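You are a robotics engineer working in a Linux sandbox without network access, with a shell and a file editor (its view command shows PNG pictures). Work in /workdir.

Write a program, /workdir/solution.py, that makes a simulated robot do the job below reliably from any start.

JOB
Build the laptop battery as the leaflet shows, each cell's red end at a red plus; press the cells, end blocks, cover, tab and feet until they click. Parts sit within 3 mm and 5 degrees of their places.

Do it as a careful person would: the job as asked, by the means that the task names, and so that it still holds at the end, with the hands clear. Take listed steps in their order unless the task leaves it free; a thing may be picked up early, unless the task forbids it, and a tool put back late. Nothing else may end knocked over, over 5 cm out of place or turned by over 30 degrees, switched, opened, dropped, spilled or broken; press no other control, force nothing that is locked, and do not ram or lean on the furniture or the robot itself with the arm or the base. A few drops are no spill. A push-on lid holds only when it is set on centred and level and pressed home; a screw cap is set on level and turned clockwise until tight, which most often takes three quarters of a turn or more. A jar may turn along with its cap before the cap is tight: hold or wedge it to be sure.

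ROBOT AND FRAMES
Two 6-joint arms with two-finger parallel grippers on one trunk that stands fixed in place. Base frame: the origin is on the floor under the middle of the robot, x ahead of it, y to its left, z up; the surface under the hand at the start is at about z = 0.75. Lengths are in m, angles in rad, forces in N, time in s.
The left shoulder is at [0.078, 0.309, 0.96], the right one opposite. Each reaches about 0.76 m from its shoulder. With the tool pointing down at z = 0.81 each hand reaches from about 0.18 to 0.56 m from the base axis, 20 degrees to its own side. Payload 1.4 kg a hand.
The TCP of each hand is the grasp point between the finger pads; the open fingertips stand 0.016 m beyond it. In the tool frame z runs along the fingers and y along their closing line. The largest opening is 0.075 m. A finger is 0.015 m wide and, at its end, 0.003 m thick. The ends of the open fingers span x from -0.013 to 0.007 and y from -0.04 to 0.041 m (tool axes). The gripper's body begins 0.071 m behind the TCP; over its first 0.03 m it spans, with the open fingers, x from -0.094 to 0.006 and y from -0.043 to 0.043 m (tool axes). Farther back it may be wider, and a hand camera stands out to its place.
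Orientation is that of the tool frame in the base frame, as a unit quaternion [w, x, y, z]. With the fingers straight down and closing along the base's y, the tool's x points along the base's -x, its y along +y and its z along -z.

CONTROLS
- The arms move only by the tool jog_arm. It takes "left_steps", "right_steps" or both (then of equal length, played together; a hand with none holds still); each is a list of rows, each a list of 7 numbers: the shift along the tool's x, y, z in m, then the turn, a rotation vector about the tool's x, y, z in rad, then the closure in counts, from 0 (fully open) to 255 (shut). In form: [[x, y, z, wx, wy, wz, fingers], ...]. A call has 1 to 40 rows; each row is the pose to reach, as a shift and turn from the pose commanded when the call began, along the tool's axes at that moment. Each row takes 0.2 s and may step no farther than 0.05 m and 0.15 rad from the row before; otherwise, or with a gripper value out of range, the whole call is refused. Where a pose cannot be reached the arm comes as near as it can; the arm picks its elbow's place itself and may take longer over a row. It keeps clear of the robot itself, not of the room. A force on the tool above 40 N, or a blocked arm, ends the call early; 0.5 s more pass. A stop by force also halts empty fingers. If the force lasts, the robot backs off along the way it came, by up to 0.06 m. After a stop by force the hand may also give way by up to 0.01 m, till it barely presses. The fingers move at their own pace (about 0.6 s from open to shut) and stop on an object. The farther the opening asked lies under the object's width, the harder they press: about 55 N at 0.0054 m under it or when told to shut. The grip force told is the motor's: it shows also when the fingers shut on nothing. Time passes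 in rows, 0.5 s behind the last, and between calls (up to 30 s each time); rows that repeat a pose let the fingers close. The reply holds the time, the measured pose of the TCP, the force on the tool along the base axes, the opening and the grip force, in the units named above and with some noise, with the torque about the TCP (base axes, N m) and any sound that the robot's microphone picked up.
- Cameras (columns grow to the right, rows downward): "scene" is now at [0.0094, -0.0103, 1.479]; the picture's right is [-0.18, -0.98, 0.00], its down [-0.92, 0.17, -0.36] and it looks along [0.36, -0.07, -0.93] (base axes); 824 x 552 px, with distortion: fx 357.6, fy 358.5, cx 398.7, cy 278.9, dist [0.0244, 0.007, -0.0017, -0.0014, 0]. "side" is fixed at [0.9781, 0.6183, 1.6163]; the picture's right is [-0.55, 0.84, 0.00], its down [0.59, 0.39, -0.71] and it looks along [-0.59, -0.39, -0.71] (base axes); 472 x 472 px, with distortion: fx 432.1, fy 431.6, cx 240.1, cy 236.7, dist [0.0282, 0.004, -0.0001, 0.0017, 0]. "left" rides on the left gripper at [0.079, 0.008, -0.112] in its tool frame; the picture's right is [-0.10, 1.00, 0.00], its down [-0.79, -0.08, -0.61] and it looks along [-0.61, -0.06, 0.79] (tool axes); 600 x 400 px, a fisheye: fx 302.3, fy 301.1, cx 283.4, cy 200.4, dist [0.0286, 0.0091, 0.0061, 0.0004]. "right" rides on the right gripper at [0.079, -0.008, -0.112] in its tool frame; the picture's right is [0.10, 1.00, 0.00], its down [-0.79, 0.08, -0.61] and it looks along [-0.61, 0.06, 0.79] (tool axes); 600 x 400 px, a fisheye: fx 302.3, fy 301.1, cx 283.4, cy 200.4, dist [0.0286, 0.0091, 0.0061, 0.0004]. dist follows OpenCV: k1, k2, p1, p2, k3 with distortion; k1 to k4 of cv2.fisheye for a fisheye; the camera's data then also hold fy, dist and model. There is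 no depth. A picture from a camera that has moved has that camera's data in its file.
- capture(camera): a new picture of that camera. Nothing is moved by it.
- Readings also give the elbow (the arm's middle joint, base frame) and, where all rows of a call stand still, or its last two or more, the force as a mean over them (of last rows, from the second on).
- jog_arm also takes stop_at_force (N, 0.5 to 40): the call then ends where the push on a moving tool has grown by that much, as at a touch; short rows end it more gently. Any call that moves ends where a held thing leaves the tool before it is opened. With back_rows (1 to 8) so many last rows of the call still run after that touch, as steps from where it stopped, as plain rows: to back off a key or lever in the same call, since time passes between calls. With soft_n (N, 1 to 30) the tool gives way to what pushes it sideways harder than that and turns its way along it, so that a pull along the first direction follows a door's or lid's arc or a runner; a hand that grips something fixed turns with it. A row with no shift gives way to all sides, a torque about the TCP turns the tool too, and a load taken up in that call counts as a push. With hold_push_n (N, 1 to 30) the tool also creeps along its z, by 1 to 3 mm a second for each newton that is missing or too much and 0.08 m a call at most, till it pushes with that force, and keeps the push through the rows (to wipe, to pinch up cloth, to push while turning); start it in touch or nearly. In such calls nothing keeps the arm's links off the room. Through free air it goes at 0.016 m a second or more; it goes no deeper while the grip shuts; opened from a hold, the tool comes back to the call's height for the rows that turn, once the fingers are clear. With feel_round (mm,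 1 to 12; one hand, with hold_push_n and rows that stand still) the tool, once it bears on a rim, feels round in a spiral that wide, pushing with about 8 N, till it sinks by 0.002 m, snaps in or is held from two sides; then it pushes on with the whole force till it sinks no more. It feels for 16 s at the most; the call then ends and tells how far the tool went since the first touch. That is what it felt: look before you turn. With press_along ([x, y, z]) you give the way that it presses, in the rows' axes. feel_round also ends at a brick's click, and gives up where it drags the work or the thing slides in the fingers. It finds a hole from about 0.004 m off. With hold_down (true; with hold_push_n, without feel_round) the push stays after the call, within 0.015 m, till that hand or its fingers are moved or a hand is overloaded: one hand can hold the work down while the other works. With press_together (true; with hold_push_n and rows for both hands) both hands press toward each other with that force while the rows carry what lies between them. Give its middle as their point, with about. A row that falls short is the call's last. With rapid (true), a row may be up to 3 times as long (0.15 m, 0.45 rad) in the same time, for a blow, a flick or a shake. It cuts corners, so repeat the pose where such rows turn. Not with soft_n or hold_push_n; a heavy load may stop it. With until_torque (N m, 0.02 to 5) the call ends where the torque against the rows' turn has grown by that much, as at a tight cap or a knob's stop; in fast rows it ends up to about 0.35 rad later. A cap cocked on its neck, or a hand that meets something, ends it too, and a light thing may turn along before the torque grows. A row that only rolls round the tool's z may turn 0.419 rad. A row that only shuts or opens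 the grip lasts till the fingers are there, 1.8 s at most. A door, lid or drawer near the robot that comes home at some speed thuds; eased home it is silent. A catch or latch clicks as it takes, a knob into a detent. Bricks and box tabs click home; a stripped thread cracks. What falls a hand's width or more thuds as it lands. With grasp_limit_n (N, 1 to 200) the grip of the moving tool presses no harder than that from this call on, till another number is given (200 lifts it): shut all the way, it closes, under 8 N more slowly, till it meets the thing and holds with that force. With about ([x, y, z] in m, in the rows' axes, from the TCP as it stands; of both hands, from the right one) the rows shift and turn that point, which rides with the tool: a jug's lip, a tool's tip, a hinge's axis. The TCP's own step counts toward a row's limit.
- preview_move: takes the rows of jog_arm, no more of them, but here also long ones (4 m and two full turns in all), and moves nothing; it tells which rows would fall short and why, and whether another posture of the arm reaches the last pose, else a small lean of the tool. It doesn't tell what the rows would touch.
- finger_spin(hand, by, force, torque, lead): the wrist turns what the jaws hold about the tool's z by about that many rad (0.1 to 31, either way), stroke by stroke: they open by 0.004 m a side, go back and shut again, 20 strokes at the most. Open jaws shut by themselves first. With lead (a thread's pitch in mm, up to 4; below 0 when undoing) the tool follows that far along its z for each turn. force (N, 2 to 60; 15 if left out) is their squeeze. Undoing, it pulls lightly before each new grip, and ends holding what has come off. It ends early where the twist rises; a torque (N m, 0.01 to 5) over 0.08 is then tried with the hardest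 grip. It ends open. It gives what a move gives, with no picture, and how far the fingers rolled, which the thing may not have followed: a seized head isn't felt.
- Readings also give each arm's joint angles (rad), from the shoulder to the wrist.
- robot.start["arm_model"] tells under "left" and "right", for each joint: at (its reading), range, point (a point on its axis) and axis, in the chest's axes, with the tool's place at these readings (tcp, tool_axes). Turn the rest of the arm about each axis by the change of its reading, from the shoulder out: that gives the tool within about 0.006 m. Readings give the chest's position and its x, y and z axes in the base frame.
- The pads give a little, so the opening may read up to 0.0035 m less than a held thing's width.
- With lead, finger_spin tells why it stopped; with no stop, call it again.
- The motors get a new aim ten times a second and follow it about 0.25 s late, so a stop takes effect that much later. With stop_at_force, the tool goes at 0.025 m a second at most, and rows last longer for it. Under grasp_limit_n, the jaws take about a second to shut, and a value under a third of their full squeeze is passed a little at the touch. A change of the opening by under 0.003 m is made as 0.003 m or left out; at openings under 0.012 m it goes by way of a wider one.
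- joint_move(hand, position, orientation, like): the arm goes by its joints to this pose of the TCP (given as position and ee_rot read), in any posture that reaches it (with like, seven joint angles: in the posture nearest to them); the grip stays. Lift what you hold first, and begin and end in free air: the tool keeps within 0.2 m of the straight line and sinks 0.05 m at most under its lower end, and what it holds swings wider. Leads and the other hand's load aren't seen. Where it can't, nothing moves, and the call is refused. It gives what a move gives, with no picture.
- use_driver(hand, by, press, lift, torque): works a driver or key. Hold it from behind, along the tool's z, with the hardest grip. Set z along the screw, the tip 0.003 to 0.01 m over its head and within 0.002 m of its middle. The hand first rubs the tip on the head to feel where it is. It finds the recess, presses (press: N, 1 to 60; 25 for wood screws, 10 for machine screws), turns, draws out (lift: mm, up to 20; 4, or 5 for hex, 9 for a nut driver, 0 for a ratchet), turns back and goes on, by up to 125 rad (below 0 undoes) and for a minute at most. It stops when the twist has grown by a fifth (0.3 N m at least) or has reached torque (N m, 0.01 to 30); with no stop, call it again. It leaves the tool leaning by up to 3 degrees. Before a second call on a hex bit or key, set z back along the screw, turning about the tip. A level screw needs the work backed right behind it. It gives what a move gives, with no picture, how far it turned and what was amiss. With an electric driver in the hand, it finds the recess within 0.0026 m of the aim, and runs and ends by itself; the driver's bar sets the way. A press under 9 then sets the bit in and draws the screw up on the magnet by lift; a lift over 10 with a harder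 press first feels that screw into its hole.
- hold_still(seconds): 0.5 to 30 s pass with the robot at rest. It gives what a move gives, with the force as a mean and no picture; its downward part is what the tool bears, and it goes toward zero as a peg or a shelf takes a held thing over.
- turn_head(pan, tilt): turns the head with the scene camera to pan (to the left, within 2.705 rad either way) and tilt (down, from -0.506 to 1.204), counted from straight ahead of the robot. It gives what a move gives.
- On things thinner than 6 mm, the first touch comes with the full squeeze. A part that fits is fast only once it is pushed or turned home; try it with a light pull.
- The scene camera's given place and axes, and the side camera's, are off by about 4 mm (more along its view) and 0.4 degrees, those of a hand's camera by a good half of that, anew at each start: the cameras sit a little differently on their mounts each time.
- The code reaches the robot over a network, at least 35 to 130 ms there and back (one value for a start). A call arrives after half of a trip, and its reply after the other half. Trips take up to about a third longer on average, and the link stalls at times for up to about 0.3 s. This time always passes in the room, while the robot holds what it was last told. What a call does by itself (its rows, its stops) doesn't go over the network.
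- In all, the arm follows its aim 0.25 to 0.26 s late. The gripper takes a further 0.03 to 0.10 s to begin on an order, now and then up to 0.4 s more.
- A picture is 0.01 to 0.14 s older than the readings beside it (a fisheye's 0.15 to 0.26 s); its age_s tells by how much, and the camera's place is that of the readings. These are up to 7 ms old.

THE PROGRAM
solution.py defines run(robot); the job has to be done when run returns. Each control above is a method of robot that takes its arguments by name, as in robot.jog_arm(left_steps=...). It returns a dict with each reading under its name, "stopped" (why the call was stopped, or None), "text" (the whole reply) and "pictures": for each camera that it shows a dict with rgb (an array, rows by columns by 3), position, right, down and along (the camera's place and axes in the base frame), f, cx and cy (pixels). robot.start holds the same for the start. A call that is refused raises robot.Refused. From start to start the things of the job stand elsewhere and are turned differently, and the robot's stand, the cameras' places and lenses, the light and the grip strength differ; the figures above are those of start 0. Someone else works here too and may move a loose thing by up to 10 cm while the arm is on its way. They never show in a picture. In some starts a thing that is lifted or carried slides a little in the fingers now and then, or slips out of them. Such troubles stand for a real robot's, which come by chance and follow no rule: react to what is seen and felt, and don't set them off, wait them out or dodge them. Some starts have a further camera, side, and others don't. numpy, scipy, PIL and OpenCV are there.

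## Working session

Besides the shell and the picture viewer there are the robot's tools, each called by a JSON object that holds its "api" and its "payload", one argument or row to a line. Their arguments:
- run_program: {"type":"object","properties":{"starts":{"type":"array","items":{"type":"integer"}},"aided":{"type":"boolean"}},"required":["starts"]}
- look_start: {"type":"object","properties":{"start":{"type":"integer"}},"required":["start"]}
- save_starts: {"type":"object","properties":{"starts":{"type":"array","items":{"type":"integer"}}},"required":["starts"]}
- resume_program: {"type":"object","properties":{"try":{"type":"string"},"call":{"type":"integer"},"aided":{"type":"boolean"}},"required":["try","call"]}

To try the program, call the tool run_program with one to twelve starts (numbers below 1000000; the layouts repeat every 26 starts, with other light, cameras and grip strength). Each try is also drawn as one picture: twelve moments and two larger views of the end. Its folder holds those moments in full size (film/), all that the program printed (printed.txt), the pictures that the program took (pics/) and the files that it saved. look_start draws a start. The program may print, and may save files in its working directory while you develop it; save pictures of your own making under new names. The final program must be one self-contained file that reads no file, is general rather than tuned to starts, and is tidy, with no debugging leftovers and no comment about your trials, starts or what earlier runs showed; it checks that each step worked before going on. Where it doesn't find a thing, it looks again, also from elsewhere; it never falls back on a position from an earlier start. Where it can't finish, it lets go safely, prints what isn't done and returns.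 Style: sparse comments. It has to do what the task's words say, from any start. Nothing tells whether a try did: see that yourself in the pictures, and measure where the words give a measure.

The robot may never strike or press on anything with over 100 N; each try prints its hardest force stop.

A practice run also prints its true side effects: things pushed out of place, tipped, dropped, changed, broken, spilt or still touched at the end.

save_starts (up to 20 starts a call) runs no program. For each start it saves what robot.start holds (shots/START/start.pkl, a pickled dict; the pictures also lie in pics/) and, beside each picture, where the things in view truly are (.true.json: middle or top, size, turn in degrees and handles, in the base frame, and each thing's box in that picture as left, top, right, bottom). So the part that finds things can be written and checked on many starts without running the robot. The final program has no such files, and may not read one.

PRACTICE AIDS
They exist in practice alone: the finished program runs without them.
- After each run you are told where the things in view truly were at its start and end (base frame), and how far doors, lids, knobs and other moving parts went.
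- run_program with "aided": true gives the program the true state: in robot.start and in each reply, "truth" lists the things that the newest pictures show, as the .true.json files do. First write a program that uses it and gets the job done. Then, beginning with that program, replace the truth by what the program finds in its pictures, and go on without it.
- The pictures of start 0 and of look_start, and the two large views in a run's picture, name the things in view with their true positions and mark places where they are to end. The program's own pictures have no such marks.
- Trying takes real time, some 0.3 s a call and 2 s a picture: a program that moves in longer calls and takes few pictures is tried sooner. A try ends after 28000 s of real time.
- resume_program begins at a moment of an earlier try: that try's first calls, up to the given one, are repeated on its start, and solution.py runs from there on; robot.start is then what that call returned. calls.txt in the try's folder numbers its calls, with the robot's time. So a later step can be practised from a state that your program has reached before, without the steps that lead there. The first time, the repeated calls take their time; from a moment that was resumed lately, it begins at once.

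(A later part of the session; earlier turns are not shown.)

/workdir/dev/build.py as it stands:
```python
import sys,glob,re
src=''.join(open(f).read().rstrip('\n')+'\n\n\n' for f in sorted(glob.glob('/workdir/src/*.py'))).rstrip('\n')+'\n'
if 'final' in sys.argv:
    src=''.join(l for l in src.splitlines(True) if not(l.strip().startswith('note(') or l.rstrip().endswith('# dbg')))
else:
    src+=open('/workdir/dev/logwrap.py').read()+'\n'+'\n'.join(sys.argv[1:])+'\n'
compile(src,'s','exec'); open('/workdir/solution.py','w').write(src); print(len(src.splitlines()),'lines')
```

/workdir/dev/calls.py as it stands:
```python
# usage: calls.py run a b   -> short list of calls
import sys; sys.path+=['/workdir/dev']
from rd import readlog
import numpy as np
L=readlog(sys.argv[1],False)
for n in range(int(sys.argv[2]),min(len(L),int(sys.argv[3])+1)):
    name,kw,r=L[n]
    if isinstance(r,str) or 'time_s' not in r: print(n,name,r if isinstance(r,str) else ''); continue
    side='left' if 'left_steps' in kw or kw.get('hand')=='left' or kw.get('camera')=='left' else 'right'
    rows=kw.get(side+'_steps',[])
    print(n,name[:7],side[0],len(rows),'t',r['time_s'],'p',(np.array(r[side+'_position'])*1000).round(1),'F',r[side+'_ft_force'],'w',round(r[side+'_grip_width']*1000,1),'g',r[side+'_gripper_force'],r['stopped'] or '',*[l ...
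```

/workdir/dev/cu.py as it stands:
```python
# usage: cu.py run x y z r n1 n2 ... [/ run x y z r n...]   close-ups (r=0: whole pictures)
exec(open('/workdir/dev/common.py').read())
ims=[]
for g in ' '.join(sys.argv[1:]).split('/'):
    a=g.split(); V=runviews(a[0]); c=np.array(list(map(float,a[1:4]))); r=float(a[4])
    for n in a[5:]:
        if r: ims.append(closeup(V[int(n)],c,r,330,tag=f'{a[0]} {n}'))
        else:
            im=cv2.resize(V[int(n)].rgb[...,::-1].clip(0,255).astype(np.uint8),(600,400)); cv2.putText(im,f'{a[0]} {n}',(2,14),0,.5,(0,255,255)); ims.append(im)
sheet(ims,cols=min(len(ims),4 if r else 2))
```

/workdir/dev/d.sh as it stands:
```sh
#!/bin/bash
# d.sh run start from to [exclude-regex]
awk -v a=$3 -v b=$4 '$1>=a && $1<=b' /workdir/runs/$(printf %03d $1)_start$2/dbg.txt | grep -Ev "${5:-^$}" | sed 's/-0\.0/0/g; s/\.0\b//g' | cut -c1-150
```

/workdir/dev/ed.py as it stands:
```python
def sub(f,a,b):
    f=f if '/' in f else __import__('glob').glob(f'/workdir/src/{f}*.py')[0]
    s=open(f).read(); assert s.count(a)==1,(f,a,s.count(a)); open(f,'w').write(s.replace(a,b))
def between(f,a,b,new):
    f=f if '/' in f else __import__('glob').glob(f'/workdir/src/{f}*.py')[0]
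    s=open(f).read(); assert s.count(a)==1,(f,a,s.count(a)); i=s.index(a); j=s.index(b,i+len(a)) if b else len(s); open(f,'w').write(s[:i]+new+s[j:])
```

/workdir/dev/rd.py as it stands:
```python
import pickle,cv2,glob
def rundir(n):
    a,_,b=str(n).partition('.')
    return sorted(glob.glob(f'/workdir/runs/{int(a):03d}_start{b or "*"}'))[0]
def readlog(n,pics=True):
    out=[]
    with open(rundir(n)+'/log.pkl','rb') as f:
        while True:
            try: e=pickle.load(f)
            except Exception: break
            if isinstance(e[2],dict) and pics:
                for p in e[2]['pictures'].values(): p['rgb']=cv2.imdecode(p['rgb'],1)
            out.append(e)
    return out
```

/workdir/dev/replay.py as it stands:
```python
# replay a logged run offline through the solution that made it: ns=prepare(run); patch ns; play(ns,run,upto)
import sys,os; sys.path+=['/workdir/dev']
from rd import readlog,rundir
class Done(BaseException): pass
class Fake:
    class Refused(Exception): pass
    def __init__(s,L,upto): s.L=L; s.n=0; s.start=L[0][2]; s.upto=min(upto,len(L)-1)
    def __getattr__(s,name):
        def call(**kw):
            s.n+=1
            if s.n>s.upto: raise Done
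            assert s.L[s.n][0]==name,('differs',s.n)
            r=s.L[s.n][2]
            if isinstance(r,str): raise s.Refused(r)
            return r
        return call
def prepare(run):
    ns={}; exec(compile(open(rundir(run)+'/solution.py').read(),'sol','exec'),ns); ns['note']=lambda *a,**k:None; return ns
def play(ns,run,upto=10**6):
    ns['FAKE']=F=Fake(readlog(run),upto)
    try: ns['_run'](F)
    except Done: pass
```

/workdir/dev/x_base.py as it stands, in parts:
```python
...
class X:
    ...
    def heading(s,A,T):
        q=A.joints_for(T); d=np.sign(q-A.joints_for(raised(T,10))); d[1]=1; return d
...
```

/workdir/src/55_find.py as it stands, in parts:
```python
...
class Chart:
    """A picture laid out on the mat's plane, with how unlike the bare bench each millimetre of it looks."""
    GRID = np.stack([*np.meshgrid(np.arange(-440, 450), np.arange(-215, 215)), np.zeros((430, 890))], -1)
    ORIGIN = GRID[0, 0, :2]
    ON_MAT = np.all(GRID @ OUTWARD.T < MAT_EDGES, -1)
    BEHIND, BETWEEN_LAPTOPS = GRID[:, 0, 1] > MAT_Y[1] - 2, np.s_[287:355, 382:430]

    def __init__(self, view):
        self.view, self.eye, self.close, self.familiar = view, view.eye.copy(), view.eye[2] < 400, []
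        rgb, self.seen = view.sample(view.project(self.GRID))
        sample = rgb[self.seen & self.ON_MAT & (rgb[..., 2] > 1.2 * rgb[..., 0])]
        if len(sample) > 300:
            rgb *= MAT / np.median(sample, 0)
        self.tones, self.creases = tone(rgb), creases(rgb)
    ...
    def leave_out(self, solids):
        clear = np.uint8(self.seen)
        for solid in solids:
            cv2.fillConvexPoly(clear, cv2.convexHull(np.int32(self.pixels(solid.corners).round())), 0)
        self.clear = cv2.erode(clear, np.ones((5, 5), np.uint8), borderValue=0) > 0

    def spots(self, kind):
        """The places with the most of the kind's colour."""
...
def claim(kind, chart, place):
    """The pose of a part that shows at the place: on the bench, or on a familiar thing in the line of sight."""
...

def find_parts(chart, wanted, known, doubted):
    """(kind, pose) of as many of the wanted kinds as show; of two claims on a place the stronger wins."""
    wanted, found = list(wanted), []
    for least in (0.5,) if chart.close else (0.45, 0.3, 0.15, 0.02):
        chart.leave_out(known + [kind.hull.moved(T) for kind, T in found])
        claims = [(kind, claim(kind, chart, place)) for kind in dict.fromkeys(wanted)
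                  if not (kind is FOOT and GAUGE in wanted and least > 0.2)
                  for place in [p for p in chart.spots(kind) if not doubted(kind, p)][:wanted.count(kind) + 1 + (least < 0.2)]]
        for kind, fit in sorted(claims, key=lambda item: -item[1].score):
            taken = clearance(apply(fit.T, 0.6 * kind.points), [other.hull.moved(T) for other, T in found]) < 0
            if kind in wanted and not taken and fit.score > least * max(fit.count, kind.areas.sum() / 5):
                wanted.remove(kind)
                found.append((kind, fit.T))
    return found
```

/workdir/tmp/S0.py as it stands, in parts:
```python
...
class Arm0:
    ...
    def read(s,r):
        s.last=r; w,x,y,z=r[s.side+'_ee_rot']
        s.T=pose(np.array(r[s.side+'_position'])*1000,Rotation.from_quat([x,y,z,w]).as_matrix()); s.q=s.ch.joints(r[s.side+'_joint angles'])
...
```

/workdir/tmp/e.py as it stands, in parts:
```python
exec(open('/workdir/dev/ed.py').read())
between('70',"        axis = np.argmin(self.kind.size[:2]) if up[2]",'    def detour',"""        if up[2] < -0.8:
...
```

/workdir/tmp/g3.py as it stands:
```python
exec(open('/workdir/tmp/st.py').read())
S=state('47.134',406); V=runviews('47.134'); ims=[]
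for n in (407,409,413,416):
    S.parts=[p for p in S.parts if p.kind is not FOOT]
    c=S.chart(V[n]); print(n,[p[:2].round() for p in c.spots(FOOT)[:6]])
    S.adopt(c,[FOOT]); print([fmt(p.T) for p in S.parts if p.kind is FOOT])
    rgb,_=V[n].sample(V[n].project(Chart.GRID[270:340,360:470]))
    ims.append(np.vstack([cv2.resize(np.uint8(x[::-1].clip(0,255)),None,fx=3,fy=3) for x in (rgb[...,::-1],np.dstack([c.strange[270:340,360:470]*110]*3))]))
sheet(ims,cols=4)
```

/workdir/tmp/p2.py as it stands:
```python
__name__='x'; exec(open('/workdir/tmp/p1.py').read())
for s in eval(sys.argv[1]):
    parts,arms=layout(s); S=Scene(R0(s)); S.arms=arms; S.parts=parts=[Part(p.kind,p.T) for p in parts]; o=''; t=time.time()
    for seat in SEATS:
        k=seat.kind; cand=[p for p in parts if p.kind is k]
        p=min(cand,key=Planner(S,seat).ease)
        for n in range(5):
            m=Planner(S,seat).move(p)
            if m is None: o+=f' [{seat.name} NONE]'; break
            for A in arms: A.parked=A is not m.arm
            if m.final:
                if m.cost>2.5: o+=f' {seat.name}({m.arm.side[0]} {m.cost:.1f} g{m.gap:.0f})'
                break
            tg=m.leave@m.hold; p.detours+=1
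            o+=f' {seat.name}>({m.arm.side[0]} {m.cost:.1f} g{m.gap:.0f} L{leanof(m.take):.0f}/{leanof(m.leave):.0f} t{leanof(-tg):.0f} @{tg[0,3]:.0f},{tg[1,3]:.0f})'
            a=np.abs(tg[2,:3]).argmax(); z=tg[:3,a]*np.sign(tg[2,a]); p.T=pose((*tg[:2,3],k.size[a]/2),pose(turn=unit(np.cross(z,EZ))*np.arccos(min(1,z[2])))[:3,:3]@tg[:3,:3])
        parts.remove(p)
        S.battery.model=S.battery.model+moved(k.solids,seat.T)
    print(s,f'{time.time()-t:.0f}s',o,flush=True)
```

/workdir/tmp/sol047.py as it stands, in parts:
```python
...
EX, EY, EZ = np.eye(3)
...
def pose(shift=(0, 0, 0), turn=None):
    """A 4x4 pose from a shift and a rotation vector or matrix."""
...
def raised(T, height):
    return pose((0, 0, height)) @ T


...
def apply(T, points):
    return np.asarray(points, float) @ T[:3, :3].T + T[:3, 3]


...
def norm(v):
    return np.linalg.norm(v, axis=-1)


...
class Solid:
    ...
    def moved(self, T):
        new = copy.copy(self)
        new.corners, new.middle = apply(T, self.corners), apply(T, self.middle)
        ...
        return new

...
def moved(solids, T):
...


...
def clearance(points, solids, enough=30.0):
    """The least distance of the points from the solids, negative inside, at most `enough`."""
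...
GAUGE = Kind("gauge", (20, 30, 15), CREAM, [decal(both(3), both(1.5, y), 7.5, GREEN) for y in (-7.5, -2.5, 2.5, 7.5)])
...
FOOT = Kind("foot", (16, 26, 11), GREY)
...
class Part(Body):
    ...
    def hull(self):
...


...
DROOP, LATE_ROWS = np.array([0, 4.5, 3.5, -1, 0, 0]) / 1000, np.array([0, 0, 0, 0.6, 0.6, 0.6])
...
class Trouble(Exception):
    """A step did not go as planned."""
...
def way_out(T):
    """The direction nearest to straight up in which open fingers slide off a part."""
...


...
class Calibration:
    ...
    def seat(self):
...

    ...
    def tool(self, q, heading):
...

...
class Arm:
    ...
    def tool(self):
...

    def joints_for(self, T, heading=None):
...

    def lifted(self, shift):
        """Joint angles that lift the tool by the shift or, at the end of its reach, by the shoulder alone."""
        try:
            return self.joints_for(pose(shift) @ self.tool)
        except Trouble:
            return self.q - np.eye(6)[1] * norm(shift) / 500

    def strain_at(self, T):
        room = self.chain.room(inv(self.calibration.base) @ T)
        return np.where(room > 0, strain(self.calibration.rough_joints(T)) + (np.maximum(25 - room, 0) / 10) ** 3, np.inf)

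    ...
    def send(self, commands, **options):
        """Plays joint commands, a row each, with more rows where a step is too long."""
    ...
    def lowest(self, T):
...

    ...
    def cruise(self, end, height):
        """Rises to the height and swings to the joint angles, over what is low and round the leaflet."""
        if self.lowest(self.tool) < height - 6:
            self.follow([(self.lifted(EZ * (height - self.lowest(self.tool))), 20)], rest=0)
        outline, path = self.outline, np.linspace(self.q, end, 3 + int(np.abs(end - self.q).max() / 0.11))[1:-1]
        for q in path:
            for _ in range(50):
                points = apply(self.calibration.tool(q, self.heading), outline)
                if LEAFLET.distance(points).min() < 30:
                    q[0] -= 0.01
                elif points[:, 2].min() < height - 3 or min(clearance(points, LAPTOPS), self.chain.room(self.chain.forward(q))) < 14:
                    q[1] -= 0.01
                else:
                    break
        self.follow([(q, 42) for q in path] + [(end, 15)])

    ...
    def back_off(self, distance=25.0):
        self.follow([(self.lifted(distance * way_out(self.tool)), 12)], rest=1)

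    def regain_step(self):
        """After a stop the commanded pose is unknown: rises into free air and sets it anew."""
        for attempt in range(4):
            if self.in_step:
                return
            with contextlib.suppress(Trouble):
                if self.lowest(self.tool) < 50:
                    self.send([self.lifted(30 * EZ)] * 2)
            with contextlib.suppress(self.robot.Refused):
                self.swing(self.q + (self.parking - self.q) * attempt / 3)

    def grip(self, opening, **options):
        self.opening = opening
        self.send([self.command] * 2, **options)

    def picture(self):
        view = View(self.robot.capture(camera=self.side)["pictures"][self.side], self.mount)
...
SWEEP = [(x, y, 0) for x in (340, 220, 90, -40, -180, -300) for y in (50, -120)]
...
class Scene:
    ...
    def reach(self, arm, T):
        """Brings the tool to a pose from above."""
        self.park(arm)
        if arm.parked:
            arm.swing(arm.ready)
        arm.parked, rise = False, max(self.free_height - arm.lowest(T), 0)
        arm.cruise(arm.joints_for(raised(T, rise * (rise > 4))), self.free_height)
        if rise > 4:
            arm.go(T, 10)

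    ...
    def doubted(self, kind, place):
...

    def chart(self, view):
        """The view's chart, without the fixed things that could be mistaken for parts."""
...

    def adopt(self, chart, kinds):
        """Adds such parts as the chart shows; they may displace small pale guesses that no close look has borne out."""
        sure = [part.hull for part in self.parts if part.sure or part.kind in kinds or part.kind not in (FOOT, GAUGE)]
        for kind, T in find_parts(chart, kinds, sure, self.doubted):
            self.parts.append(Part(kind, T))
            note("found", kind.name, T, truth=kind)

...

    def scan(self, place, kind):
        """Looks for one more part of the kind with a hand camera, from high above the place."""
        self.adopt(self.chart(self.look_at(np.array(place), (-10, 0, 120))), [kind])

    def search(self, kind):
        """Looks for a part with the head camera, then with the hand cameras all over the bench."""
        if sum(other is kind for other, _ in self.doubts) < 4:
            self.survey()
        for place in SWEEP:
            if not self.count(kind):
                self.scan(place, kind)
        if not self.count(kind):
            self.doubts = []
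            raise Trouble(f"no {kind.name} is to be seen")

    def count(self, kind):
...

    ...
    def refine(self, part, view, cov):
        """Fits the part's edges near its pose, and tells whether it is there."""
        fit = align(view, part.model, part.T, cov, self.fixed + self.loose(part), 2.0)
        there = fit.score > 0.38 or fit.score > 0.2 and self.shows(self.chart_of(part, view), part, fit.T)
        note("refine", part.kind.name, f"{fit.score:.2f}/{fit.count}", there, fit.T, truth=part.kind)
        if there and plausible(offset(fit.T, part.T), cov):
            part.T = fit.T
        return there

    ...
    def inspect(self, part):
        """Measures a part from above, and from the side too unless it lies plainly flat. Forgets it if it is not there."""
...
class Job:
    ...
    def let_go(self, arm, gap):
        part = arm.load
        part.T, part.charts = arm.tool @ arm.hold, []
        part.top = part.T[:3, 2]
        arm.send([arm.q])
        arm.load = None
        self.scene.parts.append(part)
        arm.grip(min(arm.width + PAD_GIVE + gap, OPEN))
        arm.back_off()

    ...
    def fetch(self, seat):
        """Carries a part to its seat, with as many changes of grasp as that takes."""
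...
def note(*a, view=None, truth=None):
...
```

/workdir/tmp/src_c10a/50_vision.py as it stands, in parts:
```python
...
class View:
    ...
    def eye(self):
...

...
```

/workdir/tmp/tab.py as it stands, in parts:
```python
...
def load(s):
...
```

```bash
cd /workdir && dev/d.sh 47 115 210 250 "shell|touch|press|look|head"; echo; dev/d.sh 47 136 200 246 "shell|touch|press|look|head"
```

```text
211 ===== cell 5 
213 measure cell 0.84 True [-278 -39.8 9 0 0 -179.7] TRUE [-278 -39.9 9] y-180 t2
213 refine cell 0.73/167 True [-277.8 -39.8 8.9 0 -0.1 179.9] TRUE [-278 -39.9 9] y-180 t2
213 plan left 1.58 True take [-271.7 -41.1 21 -172.2 39.9 4.9] leave [-6.9 -17 31.2 -180 40 180] 
216 refine cell 0.28/175 False [-277.9 -39.8 8.9 0 0 179.6] TRUE [-278 -39.9 9] y-180 t2
216 TROUBLE the cell is not under the fingers 
222 found cover [-0.7 -98.6 6.6 0 0 0.5] TRUE [0 -98 8] y0 t0
222 found cell [-182.9 -99.2 9 0 0 179.1] TRUE [-182 -98.2 9] y-180 t2
222 found foot [316.6 -172.2 -4.5 0 0 -106.9] TRUE [316.3 -171.5 -5] y-105 t0
222 found tab [373.3 -136.7 -5 0 0 -109.6] TRUE [372.8 -137.5 -5] y70 t0
222 found foot [155.9 -169.7 -4.5 0 0 -138.9] TRUE [156.3 -169.3 -5] y-139 t0
222 found cutout [249.1 -166.3 -1 0 0 -130.4] TRUE [249.2 -166.7 -1] y50 t0
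222 found board [380.2 -32.9 -1 0 0 53.9] TRUE [379 -34.4 -1] y54 t0
227 measure cell 0.84 True [-278.5 -39.7 9 0 0 -179.5] TRUE [-278 -39.9 9] y-180 t2
227 refine cell 0.71/168 True [-277.7 -39.8 8.9 0 -0.1 179.9] TRUE [-278 -39.9 9] y-180 t2
229 measure cell 0.83 True [-278.1 -40.1 9 0 0 179.8] TRUE [-278 -39.9 9] y-180 t2
229 refine cell 0.45/175 True [-278 -39.8 8.9 0 -1.2 -179.8] TRUE [-278 -39.9 9] y-180 t2
229 plan left 1.88 True take [-266.6 -39.8 21.8 180 -29.2 -179.8] leave [-11.8 -16.9 32 180 -28 0] 
232 refine cell 0.52/172 True [-277.7 -39.9 8.8 0 -1.2 -179.6] TRUE [-278 -39.9 9] y-180 t2
233 landed [-0.5 0 -0.1 0.2 -0.2 0.1] 
234 width 19.80 18.00 16.00 
236 TROUBLE the grasp of the cell failed 
250 found cover [-0.5 -98.9 6.6 0 0 0.1] TRUE [0 -98 8] y0 t0
250 found cell [-182.4 -98.8 9 0 0 -179.2] TRUE [-182 -98.2 9] y-180 t2
250 found foot [316.8 -172.3 -4.5 0 0 -107] TRUE [316.3 -171.5 -5] y-105 t0
250 found tab [373.1 -136.7 -5 0 0 -109.4] TRUE [372.8 -137.5 -5] y70 t0
250 found foot [156 -169.7 -4.5 0 0 -139.1] TRUE [156.3 -169.3 -5] y-139 t0
250 found cutout [248.4 -166.6 -1 0 0 56.5] TRUE [249.2 -166.7 -1] y50 t0
250 found board [379.7 -33.7 -1 0 0 -126.1] TRUE [379 -34.4 -1] y54 t0

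201 ===== cell 5 
203 measure cell 0.84 True [-278.2 -39.2 9 0 0 -179.7] TRUE [-278 -39.8 9] y-180 t2
203 refine cell 0.73/169 True [-277.9 -39.3 8.8 0 -0.5 -180] TRUE [-278 -39.8 9] y-180 t2
203 plan left 2.55 True take [-278.7 -39.3 21.1 -180 40.5 0] leave [0.2 -16.6 31.3 -180 40 -180] 
206 refine cell 0.37/193 False [-278.8 -39.2 8.7 0 -0.3 179.5] TRUE [-278 -39.8 9] y-180 t2
206 TROUBLE the cell is not under the fingers 
212 found cover [-0.4 -98.8 6.6 0 0 0.5] TRUE [-0.1 -98.2 8] y0 t0
212 found cell [-343.9 70.1 -1 0 0 -112.5] TRUE [-342 66.2 6] y-116 t96
212 found foot [275.5 -137.7 5.5 0 0 1] TRUE [274.6 -137.3 5] y2 t0
212 found tab [346.8 -148.9 -5 0 0 169.3] TRUE [345.8 -149.6 -5] y166 t0
212 found cutout [175.9 -73.4 9 0 0 -41.2] TRUE [175.7 -74.4 9] y-40 t0
212 found board [257 64.4 4.9 105.4 -7.9 -153.5] TRUE [254.4 57.2 9] y21 t0
212 found foot [233.6 -3.2 5.5 0 0 -13.6] TRUE [233.1 -3.2 5] y-12 t0
220 measure cell 0.84 True [-278.1 -39.1 9 0 0 179.5] TRUE [-278 -39.8 9] y-180 t2
220 refine cell 0.74/169 True [-277.8 -39.4 8.9 0 -0.2 179.9] TRUE [-278 -39.8 9] y-180 t2
222 measure cell 0.83 True [-278 -39.2 9 0 0 179.3] TRUE [-278 -39.8 9] y-180 t2
222 refine cell 0.69/181 True [-277.5 -39.5 8.9 0 0.7 179.6] TRUE [-278 -39.8 9] y-180 t2
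222 plan left 2.87 True take [-273.6 -39.6 22 -180 27.3 -0.4] leave [-4.7 -18 32 173.2 27.8 176.8] 
225 refine cell 0.46/204 True [-278.1 -39.3 8.9 0 0.5 179.5] TRUE [-278 -39.8 9] y-180 t2
226 landed [0.8 1.4 1.3 0.6 -0.3 0.2] 
228 landed [1.3 1.2 1.1 0.6 0 -0.2] 
229 width 19.70 18.00 16.00 
231 TROUBLE the grasp of the cell failed 
245 found cover [0.1 -98.8 6.6 0 0 0.2] TRUE [-0.1 -98.2 8] y0 t0
245 found cell [-344.3 70.1 -1 0 0 -112] TRUE [-342 66.2 6] y-116 t96
245 found foot [274.8 -138.2 5.5 0 0 -2.8] TRUE [274.6 -137.3 5] y2 t0
245 found tab [346.7 -148.7 -5 0 0 170.3] TRUE [345.8 -149.6 -5] y166 t0
245 found cutout [175.9 -73.4 9 0 0 -40.9] TRUE [175.7 -74.4 9] y-40 t0
245 found board [255.7 64.7 4.8 105.9 -7.7 -154.6] TRUE [254.4 57.2 9] y21 t0
245 found foot [233.4 -2.5 5.5 0 0 168.1] TRUE [233.1 -3.2 5] y-12 t0
```

```bash
cd /workdir && grep -E "width (19\.[3-9]|2[0-9]\.).* 18.00" runs/0{35,37,44,47}_*/dbg.txt | cut -c6-; dev/d.sh 47 115 225 264 "shell|touch|press|found|head"; python3 dev/cu.py 47.115 0 0 0 0 216 232
```

```text
047_start115/dbg.txt:234 width 19.80 18.00 16.00 
047_start136/dbg.txt:229 width 19.70 18.00 16.00 
225 look l 0.75/199 0.72/698 [-0.3 -1.1 0.2 -0.1 0.1 0] 
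227 look l 0.64/473 0.67/315 [-0.1 0.1 -0.1 0 0 0] 
227 measure cell 0.84 True [-278.5 -39.7 9 0 0 -179.5] TRUE [-278 -39.9 9] y-180 t2
227 refine cell 0.71/168 True [-277.7 -39.8 8.9 0 -0.1 179.9] TRUE [-278 -39.9 9] y-180 t2
229 look l 0.60/502 0.75/23 [0.1 -0.5 -0.7 -0.2 0.1 0.1] 
229 measure cell 0.83 True [-278.1 -40.1 9 0 0 179.8] TRUE [-278 -39.9 9] y-180 t2
229 refine cell 0.45/175 True [-278 -39.8 8.9 0 -1.2 -179.8] TRUE [-278 -39.9 9] y-180 t2
229 plan left 1.88 True take [-266.6 -39.8 21.8 180 -29.2 -179.8] leave [-11.8 -16.9 32 180 -28 0] 
232 look l 0.69/452 0.00/0 [0.5 0.6 0.6 0.2 0 0.1] 
232 refine cell 0.52/172 True [-277.7 -39.9 8.8 0 -1.2 -179.6] TRUE [-278 -39.9 9] y-180 t2
233 landed [-0.5 0 -0.1 0.2 -0.2 0.1] 
234 width 19.80 18.00 16.00 
236 TROUBLE the grasp of the cell failed 
242 look r 0.62/242 0.75/847 [0.4 -1.3 -0.3 -0.2 0 0] 
247 look l 0.72/440 0.70/792 [-0.4 0.7 0.8 0.1 0 0] 
253 look l 0.72/218 0.72/703 [0.4 -0.8 0 -0.1 0 0] 
255 look l 0.70/617 0.61/383 [-0.6 0.5 0.3 0.1 0 0] 
255 measure cell 0.85 True [-181.5 -98 9 0 0 -179.4] TRUE [-182 -98.2 9] y-180 t2
255 refine cell 0.70/168 True [-181.7 -98.1 8.8 0 -0.2 -180] TRUE [-182 -98.2 9] y-180 t2
255 plan left 1.93 True take [-170.6 -99.4 21.8 173.2 -28 -176.8] leave [-11.8 -16.9 32 180 -28 0] 
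258 look l 0.64/519 0.64/218 [0.1 1 0.4 0.1 0 0] 
258 refine cell 0.48/171 True [-181.8 -97.9 8.8 -0.1 -0.1 -179.5] TRUE [-182 -98.2 9] y-180 t2
259 landed [0.8 0.2 0.4 0 0 -0.3] 
260 width 16.80 18.00 16.00 
261 look l 0.71/514 0.70/280 [0.4 -0.6 -0.3 -0.1 0 -0.1] 
261 hold 0.74/129 [0 0 0.3 0.1 -1 -0.1] 16.80 
```

View /workdir/tmp/o1.png

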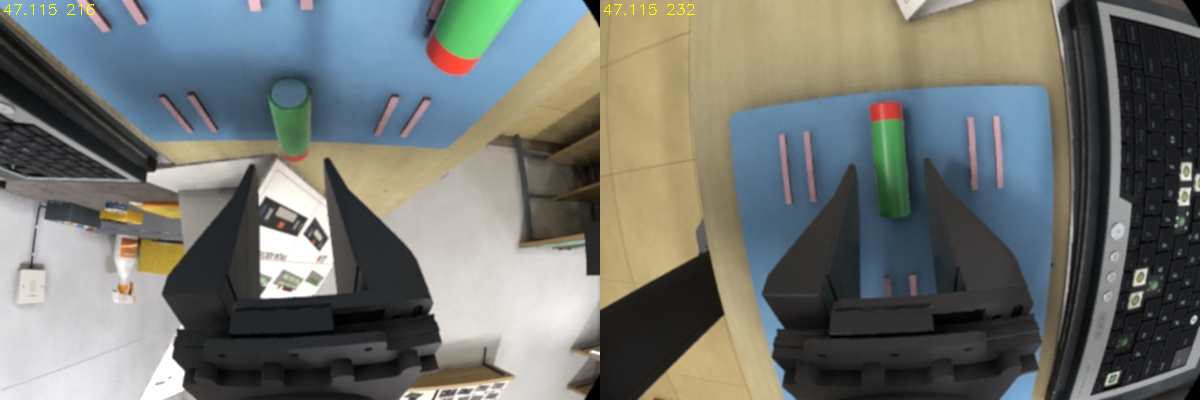

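```bash
cd /workdir && python3 dev/calls.py 47.115 232 235 | cut -c1-330; dev/d.sh 47 115 275 300 "shell|touch|press|found|head" | head -14;  dev/d.sh 47 136 222 232 "shell|touch|press|found|head"; cat tmp/v1.py
```

```text
232 capture 
233 jog_arm l 7 t 439.0 p [518.7 260.5 784.3] F [-0.4, -0.5, 2.6] w 33.9 g 0.0 
234 jog_arm l 2 t 440.5 p [518.2 261.4 781.2] F [-3.0, 0.7, 2.2] w 19.8 g 36.9 
235 jog_arm l 2 t 441.7 p [518.3 261.9 781.2] F [-1.7, 0.0, 1.5] w 29.7 g 0.0 
278 ===== cell 6 
280 look l 0.66/562 0.67/306 [0.3 -0.3 -2.5 -0.2 0.1 0] 
280 measure cell 0.89 True [-278 -39.4 9.2 -34.9 -0.1 -179.7] TRUE [-278 -39.9 9] y-180 t3
280 refine cell 0.75/166 True [-277.9 -39.3 7.7 -35.4 -0.5 180] TRUE [-278 -39.9 9] y-180 t3
282 look l 0.64/549 0.66/30 [-0.4 -0.6 -0.6 -0.2 0.1 0.1] 
282 measure cell 0.87 True [-278 -39.5 9 -36.5 0.2 -179.9] TRUE [-278 -39.9 9] y-180 t3
282 refine cell 0.49/178 True [-278.1 -39.9 8.8 -36 -2.1 -179.6] TRUE [-278 -39.9 9] y-180 t3
282 plan left 4.55 False take [-277.7 -41.8 20.8 -171 2.1 0.4] leave [-278.4 -39.9 21.1 180 0 180] 
285 look l 0.75/468 0.00/0 [1 0.5 1.5 0.1 -0.2 0] 
285 refine cell 0.52/203 True [-277.2 -39.8 8.8 -36 -1.7 179.9] TRUE [-278 -39.9 9] y-180 t3
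286 landed [-0.6 -2.4 -2 -0.3 -0.1 0.3] 
288 landed [-1.3 -1.1 -0.1 -0.2 0.1 0] 
289 width 17.10 18.00 10.00 
290 look l 0.74/445 0.00/0 [-0.7 0.2 0.2 0 0 0] 
222 look l 0.73/643 0.76/261 [0.2 0.3 0.2 0.1 0 0] 
222 measure cell 0.83 True [-278 -39.2 9 0 0 179.3] TRUE [-278 -39.8 9] y-180 t2
222 refine cell 0.69/181 True [-277.5 -39.5 8.9 0 0.7 179.6] TRUE [-278 -39.8 9] y-180 t2
222 plan left 2.87 True take [-273.6 -39.6 22 -180 27.3 -0.4] leave [-4.7 -18 32 173.2 27.8 176.8] 
225 look l 0.81/307 0.00/0 [-0.4 0.1 0.6 0 0 0.1] 
225 refine cell 0.46/204 True [-278.1 -39.3 8.9 0 0.5 179.5] TRUE [-278 -39.8 9] y-180 t2
226 landed [0.8 1.4 1.3 0.6 -0.3 0.2] 
228 landed [1.3 1.2 1.1 0.6 0 -0.2] 
229 width 19.70 18.00 16.00 
231 TROUBLE the grasp of the cell failed 
exec(open('/workdir/dev/common.py').read())
exec(open('/workdir/dev/replay.py').read())
run=sys.argv[1]; calls=list(map(int,sys.argv[2:])); ns=prepare(run); ims=[]
old=ns['Scene'].look
def look(self,arm,first=False):
    v=old(self,arm,first); n=ns['FAKE'].n
    if n in calls:
        tip=apply(arm.tool,(0,0,15)); S=moved(finger_solids(arm.width),arm.tool)+([arm.load.kind.hull.moved(arm.tool@arm.hold)] if arm.load else [p.hull for p in self.parts if norm(p.place-tip)<60])
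        ims.append(closeup(v,tip,40,500,f'{n}',S+self.bench.solids[:2]))
    return v
ns['Scene'].look=look; play(ns,run,max(calls)); sheet([(255*(i/255)**.7).astype(np.uint8) for i in ims],cols=min(3,len(ims)))
```

```bash
cd /workdir && cat > tmp/g6.py <<'E'
import sys,glob,re; sys.path+=['/workdir/dev']
import numpy as np
from rd import readlog
np.set_printoptions(suppress=True,precision=1,linewidth=200)
D=[]
for d in sorted(glob.glob(f'/workdir/runs/{sys.argv[1]}_*')):
    r=sys.argv[1].lstrip('0')+'.'+d.split('start')[1]; L=readlog(r)
    for l in open(d+'/dbg.txt'):
        a=l.split()
        if a[1]=='width':
            n=int(a[0]); s='left' if 'left_steps' in L[n][1] else 'right'
            dp=(np.array(L[n][2][s+'_position'])-L[n-1][2][s+'_position'])*1000
            dq=(np.array(L[n][2][s+'_joint angles'])-L[n-1][2][s+'_joint angles'])*1000
            D.append((dp[2],r,n,s[0],a[2],a[3],dp,dq[[0,1,3,4,5,6]],np.array(L[n][2][s+'_joint angles'])[[1,3,4]]))
z=np.array([d[0] for d in D]); print(len(z),np.percentile(z,[0,2,10,50,90,98,100]))
for d in sorted(D,key=lambda d:d[0])[:12]: print(*d[1:])
E
python3 tmp/g6.py 047
```

```text
209 [-4.  -2.9 -1.7 -0.3  0.1  1.7  3.7]
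47.136 229 l 19.70 18.00 [-2.4  0.7 -4. ] [0. 8. 2. 2. 0. 0.] [0.9 1.3 1. ]
47.134 388 l 15.20 16.00 [-1.7  1.3 -3.5] [ 0.  0. 14. -9. -4.  0.] [1.  1.2 0.7]
47.113 438 r 15.10 16.00 [-1.1 -1.  -3.5] [  1.   0.  15. -12.  11.   0.] [1.1 0.9 0.6]
47.115 234 l 19.80 18.00 [-0.5  0.9 -3.1] [ 0.  8.  1. -5.  4.  4.] [1.1 1.2 1. ]
47.123 119 r 19.00 20.00 [-0.3  0.1 -2.9] [  0.   0.  12. -16.  -2.   0.] [1.  1.2 0.5]
47.122 280 l 16.90 18.00 [-0.5  0.2 -2.8] [  0.   0.  12. -12.   0.  -1.] [1.  1.2 0.8]
47.123 178 r 19.00 20.00 [-0.6  0.2 -2.8] [-2.  5.  2. -2. -3. -1.] [0.9 1.3 0.6]
47.116 376 r 15.20 16.00 [-1.2  0.8 -2.7] [-2.  5.  0.  0. -7.  0.] [0.8 1.5 0.5]
47.136 51 l 28.90 30.00 [-0.7  0.1 -2.7] [-2.  5.  0.  0. -3. -5.] [1.2 1.  0.2]
47.112 47 l 29.10 30.00 [-2.1  0.5 -2.5] [ 2.  0. 10. -6. -6.  2.] [1.  1.1 0.6]
47.122 396 l 58.30 59.00 [-0.5  0.5 -2.5] [ 0.  6.  0.  0.  0. -7.] [0.9 1.4 0.2]
47.113 265 l 17.00 18.00 [ 0.2 -0.5 -2.4] [ 0.  6.  0. -5. -4. -5.] [0.9 1.4 0.8]
```

```bash
cd /workdir && cat > tmp/g7.py <<'E'
import glob,re,numpy as np
A=[];B=[]
for f in sorted(glob.glob('runs/0[34][0-9]_*/dbg.txt')):
    L=open(f).read().splitlines()
    for l,m in zip(L,L[1:]):
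        if 'not under the fingers' in m and 'refine' in l and 'TRUE' in l:
            a=l.split(); g=re.findall(r'\[(.*?)\]',l); d=np.linalg.norm(np.array(g[0].split()[:2],float)-np.array(g[1].split()[:2],float))
            (A if d<4 else B).append(f'{a[2]} {a[3]}')
print('there',sorted(A)); print('gone',sorted(B))
E
python3 tmp/g7.py; dev/d.sh 47 125 428 460 "shell|touch|press|found|head|look"; dev/d.sh 47 134 246 262 "shell|touch|press|found|head|look"
```

```text
there ['cell 0.19/131', 'cell 0.28/175', 'cell 0.30/177', 'cell 0.36/181', 'cell 0.37/193', 'foot 0.36/63', 'foot 0.36/68']
gone ['board 0.25/449', 'board 0.29/390', 'cell 0.19/120', 'foot 0.02/107', 'foot 0.17/52', 'gauge 0.02/208', 'tab 0.00/111']
430 ===== left foot 
432 measure foot 1.00 True [356.2 -21.6 -4.5 0 0 -64.5] TRUE [355.4 -18.4 -5] y-64 t0
432 refine foot 0.55/122 True [356 -21.3 -4.6 -0.8 -1.1 -64.7] TRUE [355.4 -18.4 -5] y-64 t0
432 plan right 0.63 True take [351.2 -23.3 9.8 -178.7 35.2 -154] leave [-82.3 -4.9 45.1 -180 36 -90] 
435 refine foot 0.42/109 True [355.8 -22.6 -4.8 -0.6 -1.1 -65.6] TRUE [355.4 -18.4 -5] y-64 t0
436 landed [-0.9 1.1 2.1 0 0.2 0.5] 
438 landed [-3.1 -0.4 0.3 0.1 0.3 -0.1] 
440 landed [-0.2 3.1 2.2 0.7 -0.1 0.1] 
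442 landed [0.6 -4.7 -2.8 -0.6 -0.1 -0.1] 
443 TROUBLE something is in the way of the right hand 
454 measure foot 1.08 True [204.2 -140.3 5.5 0 0 89.5] TRUE [205.4 -138.4 5] y-91 t0
454 refine foot 0.40/105 True [204.4 -140.5 5.4 0.1 1 89.7] TRUE [205.4 -138.4 5] y-91 t0
454 plan right 0.71 True take [199.6 -140.2 20 -178.8 31.9 -179.7] leave [-82.4 -4.1 45.4 -180 32 -90] 
457 refine foot 0.48/108 True [203.6 -140.3 5.3 0.8 1 89.5] TRUE [205.4 -138.4 5] y-91 t0
458 landed [-1.7 0.5 -0.1 -0.2 0 0.5] 
459 width 15.20 16.00 16.00 
460 hold 0.29/55 [0 0.1 0.1 0 0.7 0] 15.20 
249 measure board 0.75 True [208 24.9 9 0 0 167.9] TRUE [208.3 22.5 9] y-13 t0
249 refine board 0.58/677 True [208.3 25.9 9 -2.1 -0.2 168.1] TRUE [208.3 22.5 9] y-13 t0
249 plan right 6.73 True take [231.9 17.6 27.1 -160.7 42.5 1.4] leave [-5.4 -2.6 33.3 -163.5 42.8 11.1] 
252 refine board 0.63/246 True [207.7 25.1 8.9 -1.8 0.1 168] TRUE [208.3 22.5 9] y-13 t0
253 landed [2.7 2.2 2.1 0.6 -0.4 0.1] 
255 landed [2.9 4.5 0.9 0.8 -0.1 -0.6] 
257 landed [-1.4 -0.1 4.3 0.1 0 -0.1] 
259 landed [-1.7 5.7 1.5 1.2 -0.3 0.5] 
260 TROUBLE something is in the way of the right hand 
```

```bash
cd /workdir && cat > tmp/g8.py <<'E'
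exec(open('/workdir/dev/common.py').read())
import replay,os
def follows(run,upto=10**6):
    f=f'/workdir/tmp/fol2_{run}.pkl'
    if not os.path.exists(f):
        ns=replay.prepare(run); A=ns['Arm']; old=A.follow; out=[]
        def follow(s,legs,rest=2):
            q0,c0,h0=s.q.copy(),s.command.copy(),s.heading.copy(); old(s,legs,rest)
            out.append(dict(n=ns['FAKE'].n,side=s.side,q0=q0,c0=c0,h0=h0,legs=legs,rest=rest,q=s.q.copy(),c=s.command.copy(),h=s.heading.copy(),by=sys._getframe(2).f_code.co_name))
        A.follow=follow; replay.play(ns,run,upto); pickle.dump(out,open(f,'wb'))
    return pickle.load(open(f,'rb'))
if __name__=='__main__':
    np.set_printoptions(formatter={'float':lambda x:f'{x:4.0f}'})
    for d in follows(sys.argv[1]):
        if int(sys.argv[2])<=d['n']<=int(sys.argv[3]):
            e=d['legs'][-1][0]; print(d['n'],d['by'][:5],'move',(e-d['q0'])*1e3,'lead',(d['c']-e)*1e3,'err',(d['q']-e)*1e3)
E
(python3 tmp/g8.py 47.125 433 442 | grep -v Troub) & (python3 tmp/g8.py 47.134 250 259 > tmp/b.txt); wait; grep -v Troub tmp/b.txt
```

```text
The battery is built.
433 reach move [ 103.7 -173.9  434.5 -321.5  476.2  799.5] lead [  7.  -30.8  17.  -14.1  12.9  12.7] err [  3.4  -3.9  14.7 -11.6  -0.    5.4]
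434 reach move [  1.8  47.8  14.6 -61.5   0.   -5.3] lead [  7.   16.9  16.8 -14.1  12.9 -12.9] err [ 0.8  2.3  6.8 -2.5 -0.2 -3.5]
436 land move [  2.   39.7  16.9 -57.8  10.   18.4] lead [  7.   16.4  14.9 -13.4  12.9  12.7] err [ 0.4 -3.4 -4.   4.4 -6.5 -4.4]
437 land move [  0.2 -23.7 -10.   33.9   0.1   0.2] lead [  7.  -31.  -14.3  13.2  12.9  13.8] err [  1.2   2.9 -16.5   9.6   0.    3.8]
438 land move [ -1.9  24.2  30.5 -47.9   6.4   3.1] lead [  7.   17.3  15.9 -14.5  12.9  13.8] err [ 4.6 -4.4  5.5  2.  -2.9  8.9]
439 land move [  0.2 -24.   -9.5  33.8   0.1   0.2] lead [  7.  -30.9 -14.3  13.1  12.9  13.8] err [ 0.  -6.7  4.8 -3.3  0.  -0.3]
440 land move [ -4.8  35.1  -0.8 -32.5   2.8  -8.8] lead [ -7.   18.4 -14.2 -15.   12.9 -12.9] err [-3.9 -2.8 -1.5 -8.2 -1.2 -2.1]
441 land move [  0.1 -24.1  -9.3  33.5   0.    0.1] lead [ -7.  -31.  -14.3  13.2  12.9 -12.9] err [-6.4  1.7 -0.5 -2.2  0.5 -7.2]
442 land move [  5.   25.2  11.2 -23.1   0.7   6.5] lead [  7.   19.1  14.5 -12.9  12.9  13.8] err [ 3.3 -2.5 16.7 -6.2  3.8  0.7]
Not done: right foot, tab
250 reach move [ -172.6   194.4  -329.3   530.   -771.5 -1538.1] lead [ -7.   24.6 -16.8  12.3 -13.2 -11.5] err [-1.4  2.5 -5.4 -2.5  7.9  1.1]
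251 reach move [ -3.1  11.3  26.4 -32.2  -7.9  -5.2] lead [ -7.   24.7  10.8 -13.9 -13.2 -11.5] err [-0.5 -1.4  0.8 -1.2  5.9 -0.9]
253 land move [  0.5  62.4 -45.1 -17.2  -5.6   5.1] lead [ -7.   24.9 -16.8 -13.6 -13.2  12.5] err [ -2.9   1.4 -10.6   2.5   3.5  -3.3]
254 land move [  0.2 -35.   24.4  10.7   0.1   0.3] lead [ -7.  -34.6  10.7  12.4 -13.2  12.5] err [-2.4 -1.  -3.5 -0.2 -0.2  4.8]
255 land move [  5.1  34.6 -10.3 -13.   -3.4   2.1] lead [  7.1  24.6 -14.3 -14.2 -13.2  12.5] err [  1.3   4.5  -8.4 -16.7   0.6   8.9]
256 land move [  0.2 -35.4  25.4  10.1   0.1   0.4] lead [  7.1 -34.6  10.7  12.4 -13.2  12.5] err [ 0.3  1.8 -1.6  1.  -0.3  1.7]
257 land move [  2.7  29.2 -15.3   5.6  -0.3 -10.9] lead [  7.1  23.5 -14.3  12.3 -13.2 -11.5] err [  2.5 -13.3  10.5  -2.9   0.7   1.9]
258 land move [  0.2 -33.6  21.3  12.4   0.1   0.3] lead [  7.1 -34.5  10.6  12.3 -13.2 -11.5] err [ 5.9 -9.3  9.6 -4.1 -0.5 -2.5]
259 land move [ -8.6  56.2 -41.5  -5.3  -0.3  -3.7] lead [ -7.   26.  -16.8 -11.7 -13.2 -11.5] err [  0.2   8.7 -19.4  -8.6   0.7  -5.3]
```

```bash
cd /workdir && python3 - <<'E'
exec(open('/workdir/dev/ed.py').read())
sub('55',"np.s_[287:355, 382:430]","np.s_[287:355, 372:430]")
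between('55','def find_parts(',None,'''def find_parts(chart, wanted, known, doubted, standards):
    """(kind, pose) of as many of the wanted kinds as show, by ever lower standards; of two claims on a place the stronger wins."""
    wanted, found = list(wanted), []
    for least in standards:
        chart.leave_out(known + [kind.hull.moved(T) for kind, T in found])
        spare = 4 if chart.close else 1 + (least < 0.2)
        claims = [(kind, claim(kind, chart, place)) for kind in dict.fromkeys(wanted)
                  if not (kind is FOOT and GAUGE in wanted and least > 0.2)
                  for place in [p for p in chart.spots(kind) if not doubted(kind, p)][:wanted.count(kind) + spare]]
        for kind, fit in sorted(claims, key=lambda item: -item[1].score):
            taken = clearance(apply(fit.T, 0.6 * kind.points), [other.hull.moved(T) for other, T in found]) < 0
            if kind in wanted and not (taken or doubted(kind, fit.T[:3, 3])) and fit.score > least * max(fit.count, kind.areas.sum() / 5):
                wanted.remove(kind)
                found.append((kind, fit.T))
    return found
''')
sub('80',"def adopt(self, chart, kinds):","def adopt(self, chart, kinds, standard=0.5):")
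sub('80',"find_parts(chart, kinds, sure, self.doubted):","find_parts(chart, kinds, sure, self.doubted, (standard,) if chart.close else (0.45, 0.3, 0.15, 0.02)):")
sub('80',"def scan(self, place, kind):","def scan(self, place, kind, standard=0.5):")
sub('80',"(-10, 0, 120))), [kind])","(-10, 0, 120))), [kind], standard)")
sub('80',"""        for place in SWEEP:
            if not self.count(kind):
                self.scan(place, kind)""","""        for standard, place in itertools.product((0.5, 0.33), SWEEP):
            if not self.count(kind):
                self.scan(place, kind, standard)""")
sub('80',"there = fit.score > 0.38 or","there = fit.score > 0.34 or")
sub('80',"arm.cruise(arm.joints_for(raised(T, rise * (rise > 4))), self.free_height)","arm.cruise(arm.lifted(EZ * rise * (rise > 4), arm.joints_for(T)), self.free_height)")
between('60','    def lifted(self, shift):','    def strain_at','''    def lifted(self, shift, q):
        """Joint angles that lift the tool from a posture by the shift or, at the end of its reach, by the shoulder alone."""
        try:
            return self.joints_for(pose(shift) @ self.calibration.tool(q, self.heading))
        except OutOfReach:
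            return q - np.eye(6)[1] * norm(shift) / 500

''')
sub('60',"self.lifted(EZ * (height - self.lowest(self.tool)))","self.lifted(EZ * (height - self.lowest(self.tool)), self.q)")
sub('60',"self.lifted(distance * way_out(self.tool))","self.lifted(distance * way_out(self.tool), self.q)")
sub('60',"self.lifted(30 * EZ)","self.lifted(30 * EZ, self.q)")
sub('60','''    def grip(self, opening, **options):
        self.opening = opening
''','''    def grip(self, opening, **options):
        """Moves the fingers once the joints are relaxed: their jolt would set a joint going that is still being led."""
        self.send([self.q - DROOP])
        self.opening = opening
''')
sub('90',"""        arm.send([arm.q])
""","")
E
grep -n "lifted(\|\.grip(" src/*.py; sed -n 1,200p src/50_vision.py | head -0; python3 tmp/g3.py 2>&1 | grep -v Gimbal
```

```text
src/60_arm.py:159:    def lifted(self, shift, q):
src/60_arm.py:259:            self.follow([(self.lifted(EZ * (height - self.lowest(self.tool)), self.q), 20)], rest=0)
src/60_arm.py:287:        self.follow([(self.lifted(distance * way_out(self.tool), self.q), 12)], rest=1)
src/60_arm.py:296:                    self.send([self.lifted(30 * EZ, self.q)] * 2)
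src/80_scene.py:55:        arm.cruise(arm.lifted(EZ * rise * (rise > 4), arm.joints_for(T)), self.free_height)
src/90_job.py:43:        arm.grip(0, grasp_limit_n=GRIP_FORCE)
src/90_job.py:46:            arm.grip(min(max(move.width, arm.width) + move.gap, OPEN))
src/90_job.py:80:        arm.grip(min(arm.width + PAD_GIVE + gap, OPEN))
407 [array([-55.,  78.]), array([299.,  52.]), array([299.,  17.]), array([-17.,  90.]), array([299.,  -6.]), array([ 30., -19.])]
[array([-16.34,  88.2 ,  -2.  ,  81.77, -90.  ,   0.  ])]
409 [array([-13.,  88.]), array([304., -84.]), array([304., -28.]), array([ 304., -132.]), array([346., 128.]), array([12., -3.])]
[]
413 [array([-175.,  -34.]), array([-269.,  -34.]), array([-269.,   23.]), array([-287.,    7.]), array([-281., -108.]), array([-287.,  -50.])]
[array([-180.63,  -43.07,    5.5 ,    0.  ,    0.  ,  -83.68])]
416 [array([-56.,  74.]), array([308., -97.]), array([310., -66.]), array([308., -43.]), array([ 308., -123.]), array([16., -8.])]
[]
```

```bash
cd /workdir && python3 - <<'E'
exec(open('/workdir/dev/ed.py').read())
between('90','''            elif scene.inspect(part):
''','    def fetch(','''            elif scene.inspect(part):
                move = planner.move(part)
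                if move:
                    note("plan", move.arm.side, move.cost, move.final, "take", move.take, "leave", move.leave)
                    return part, move
                note("no way")
                part = None
        raise Trouble(f"no {seat.kind.name} is to be found where it can be grasped")

''')
E
python3 dev/build.py; python3 tmp/p2.py '[1]'
```

```text
2147 lines
1 3s 
```

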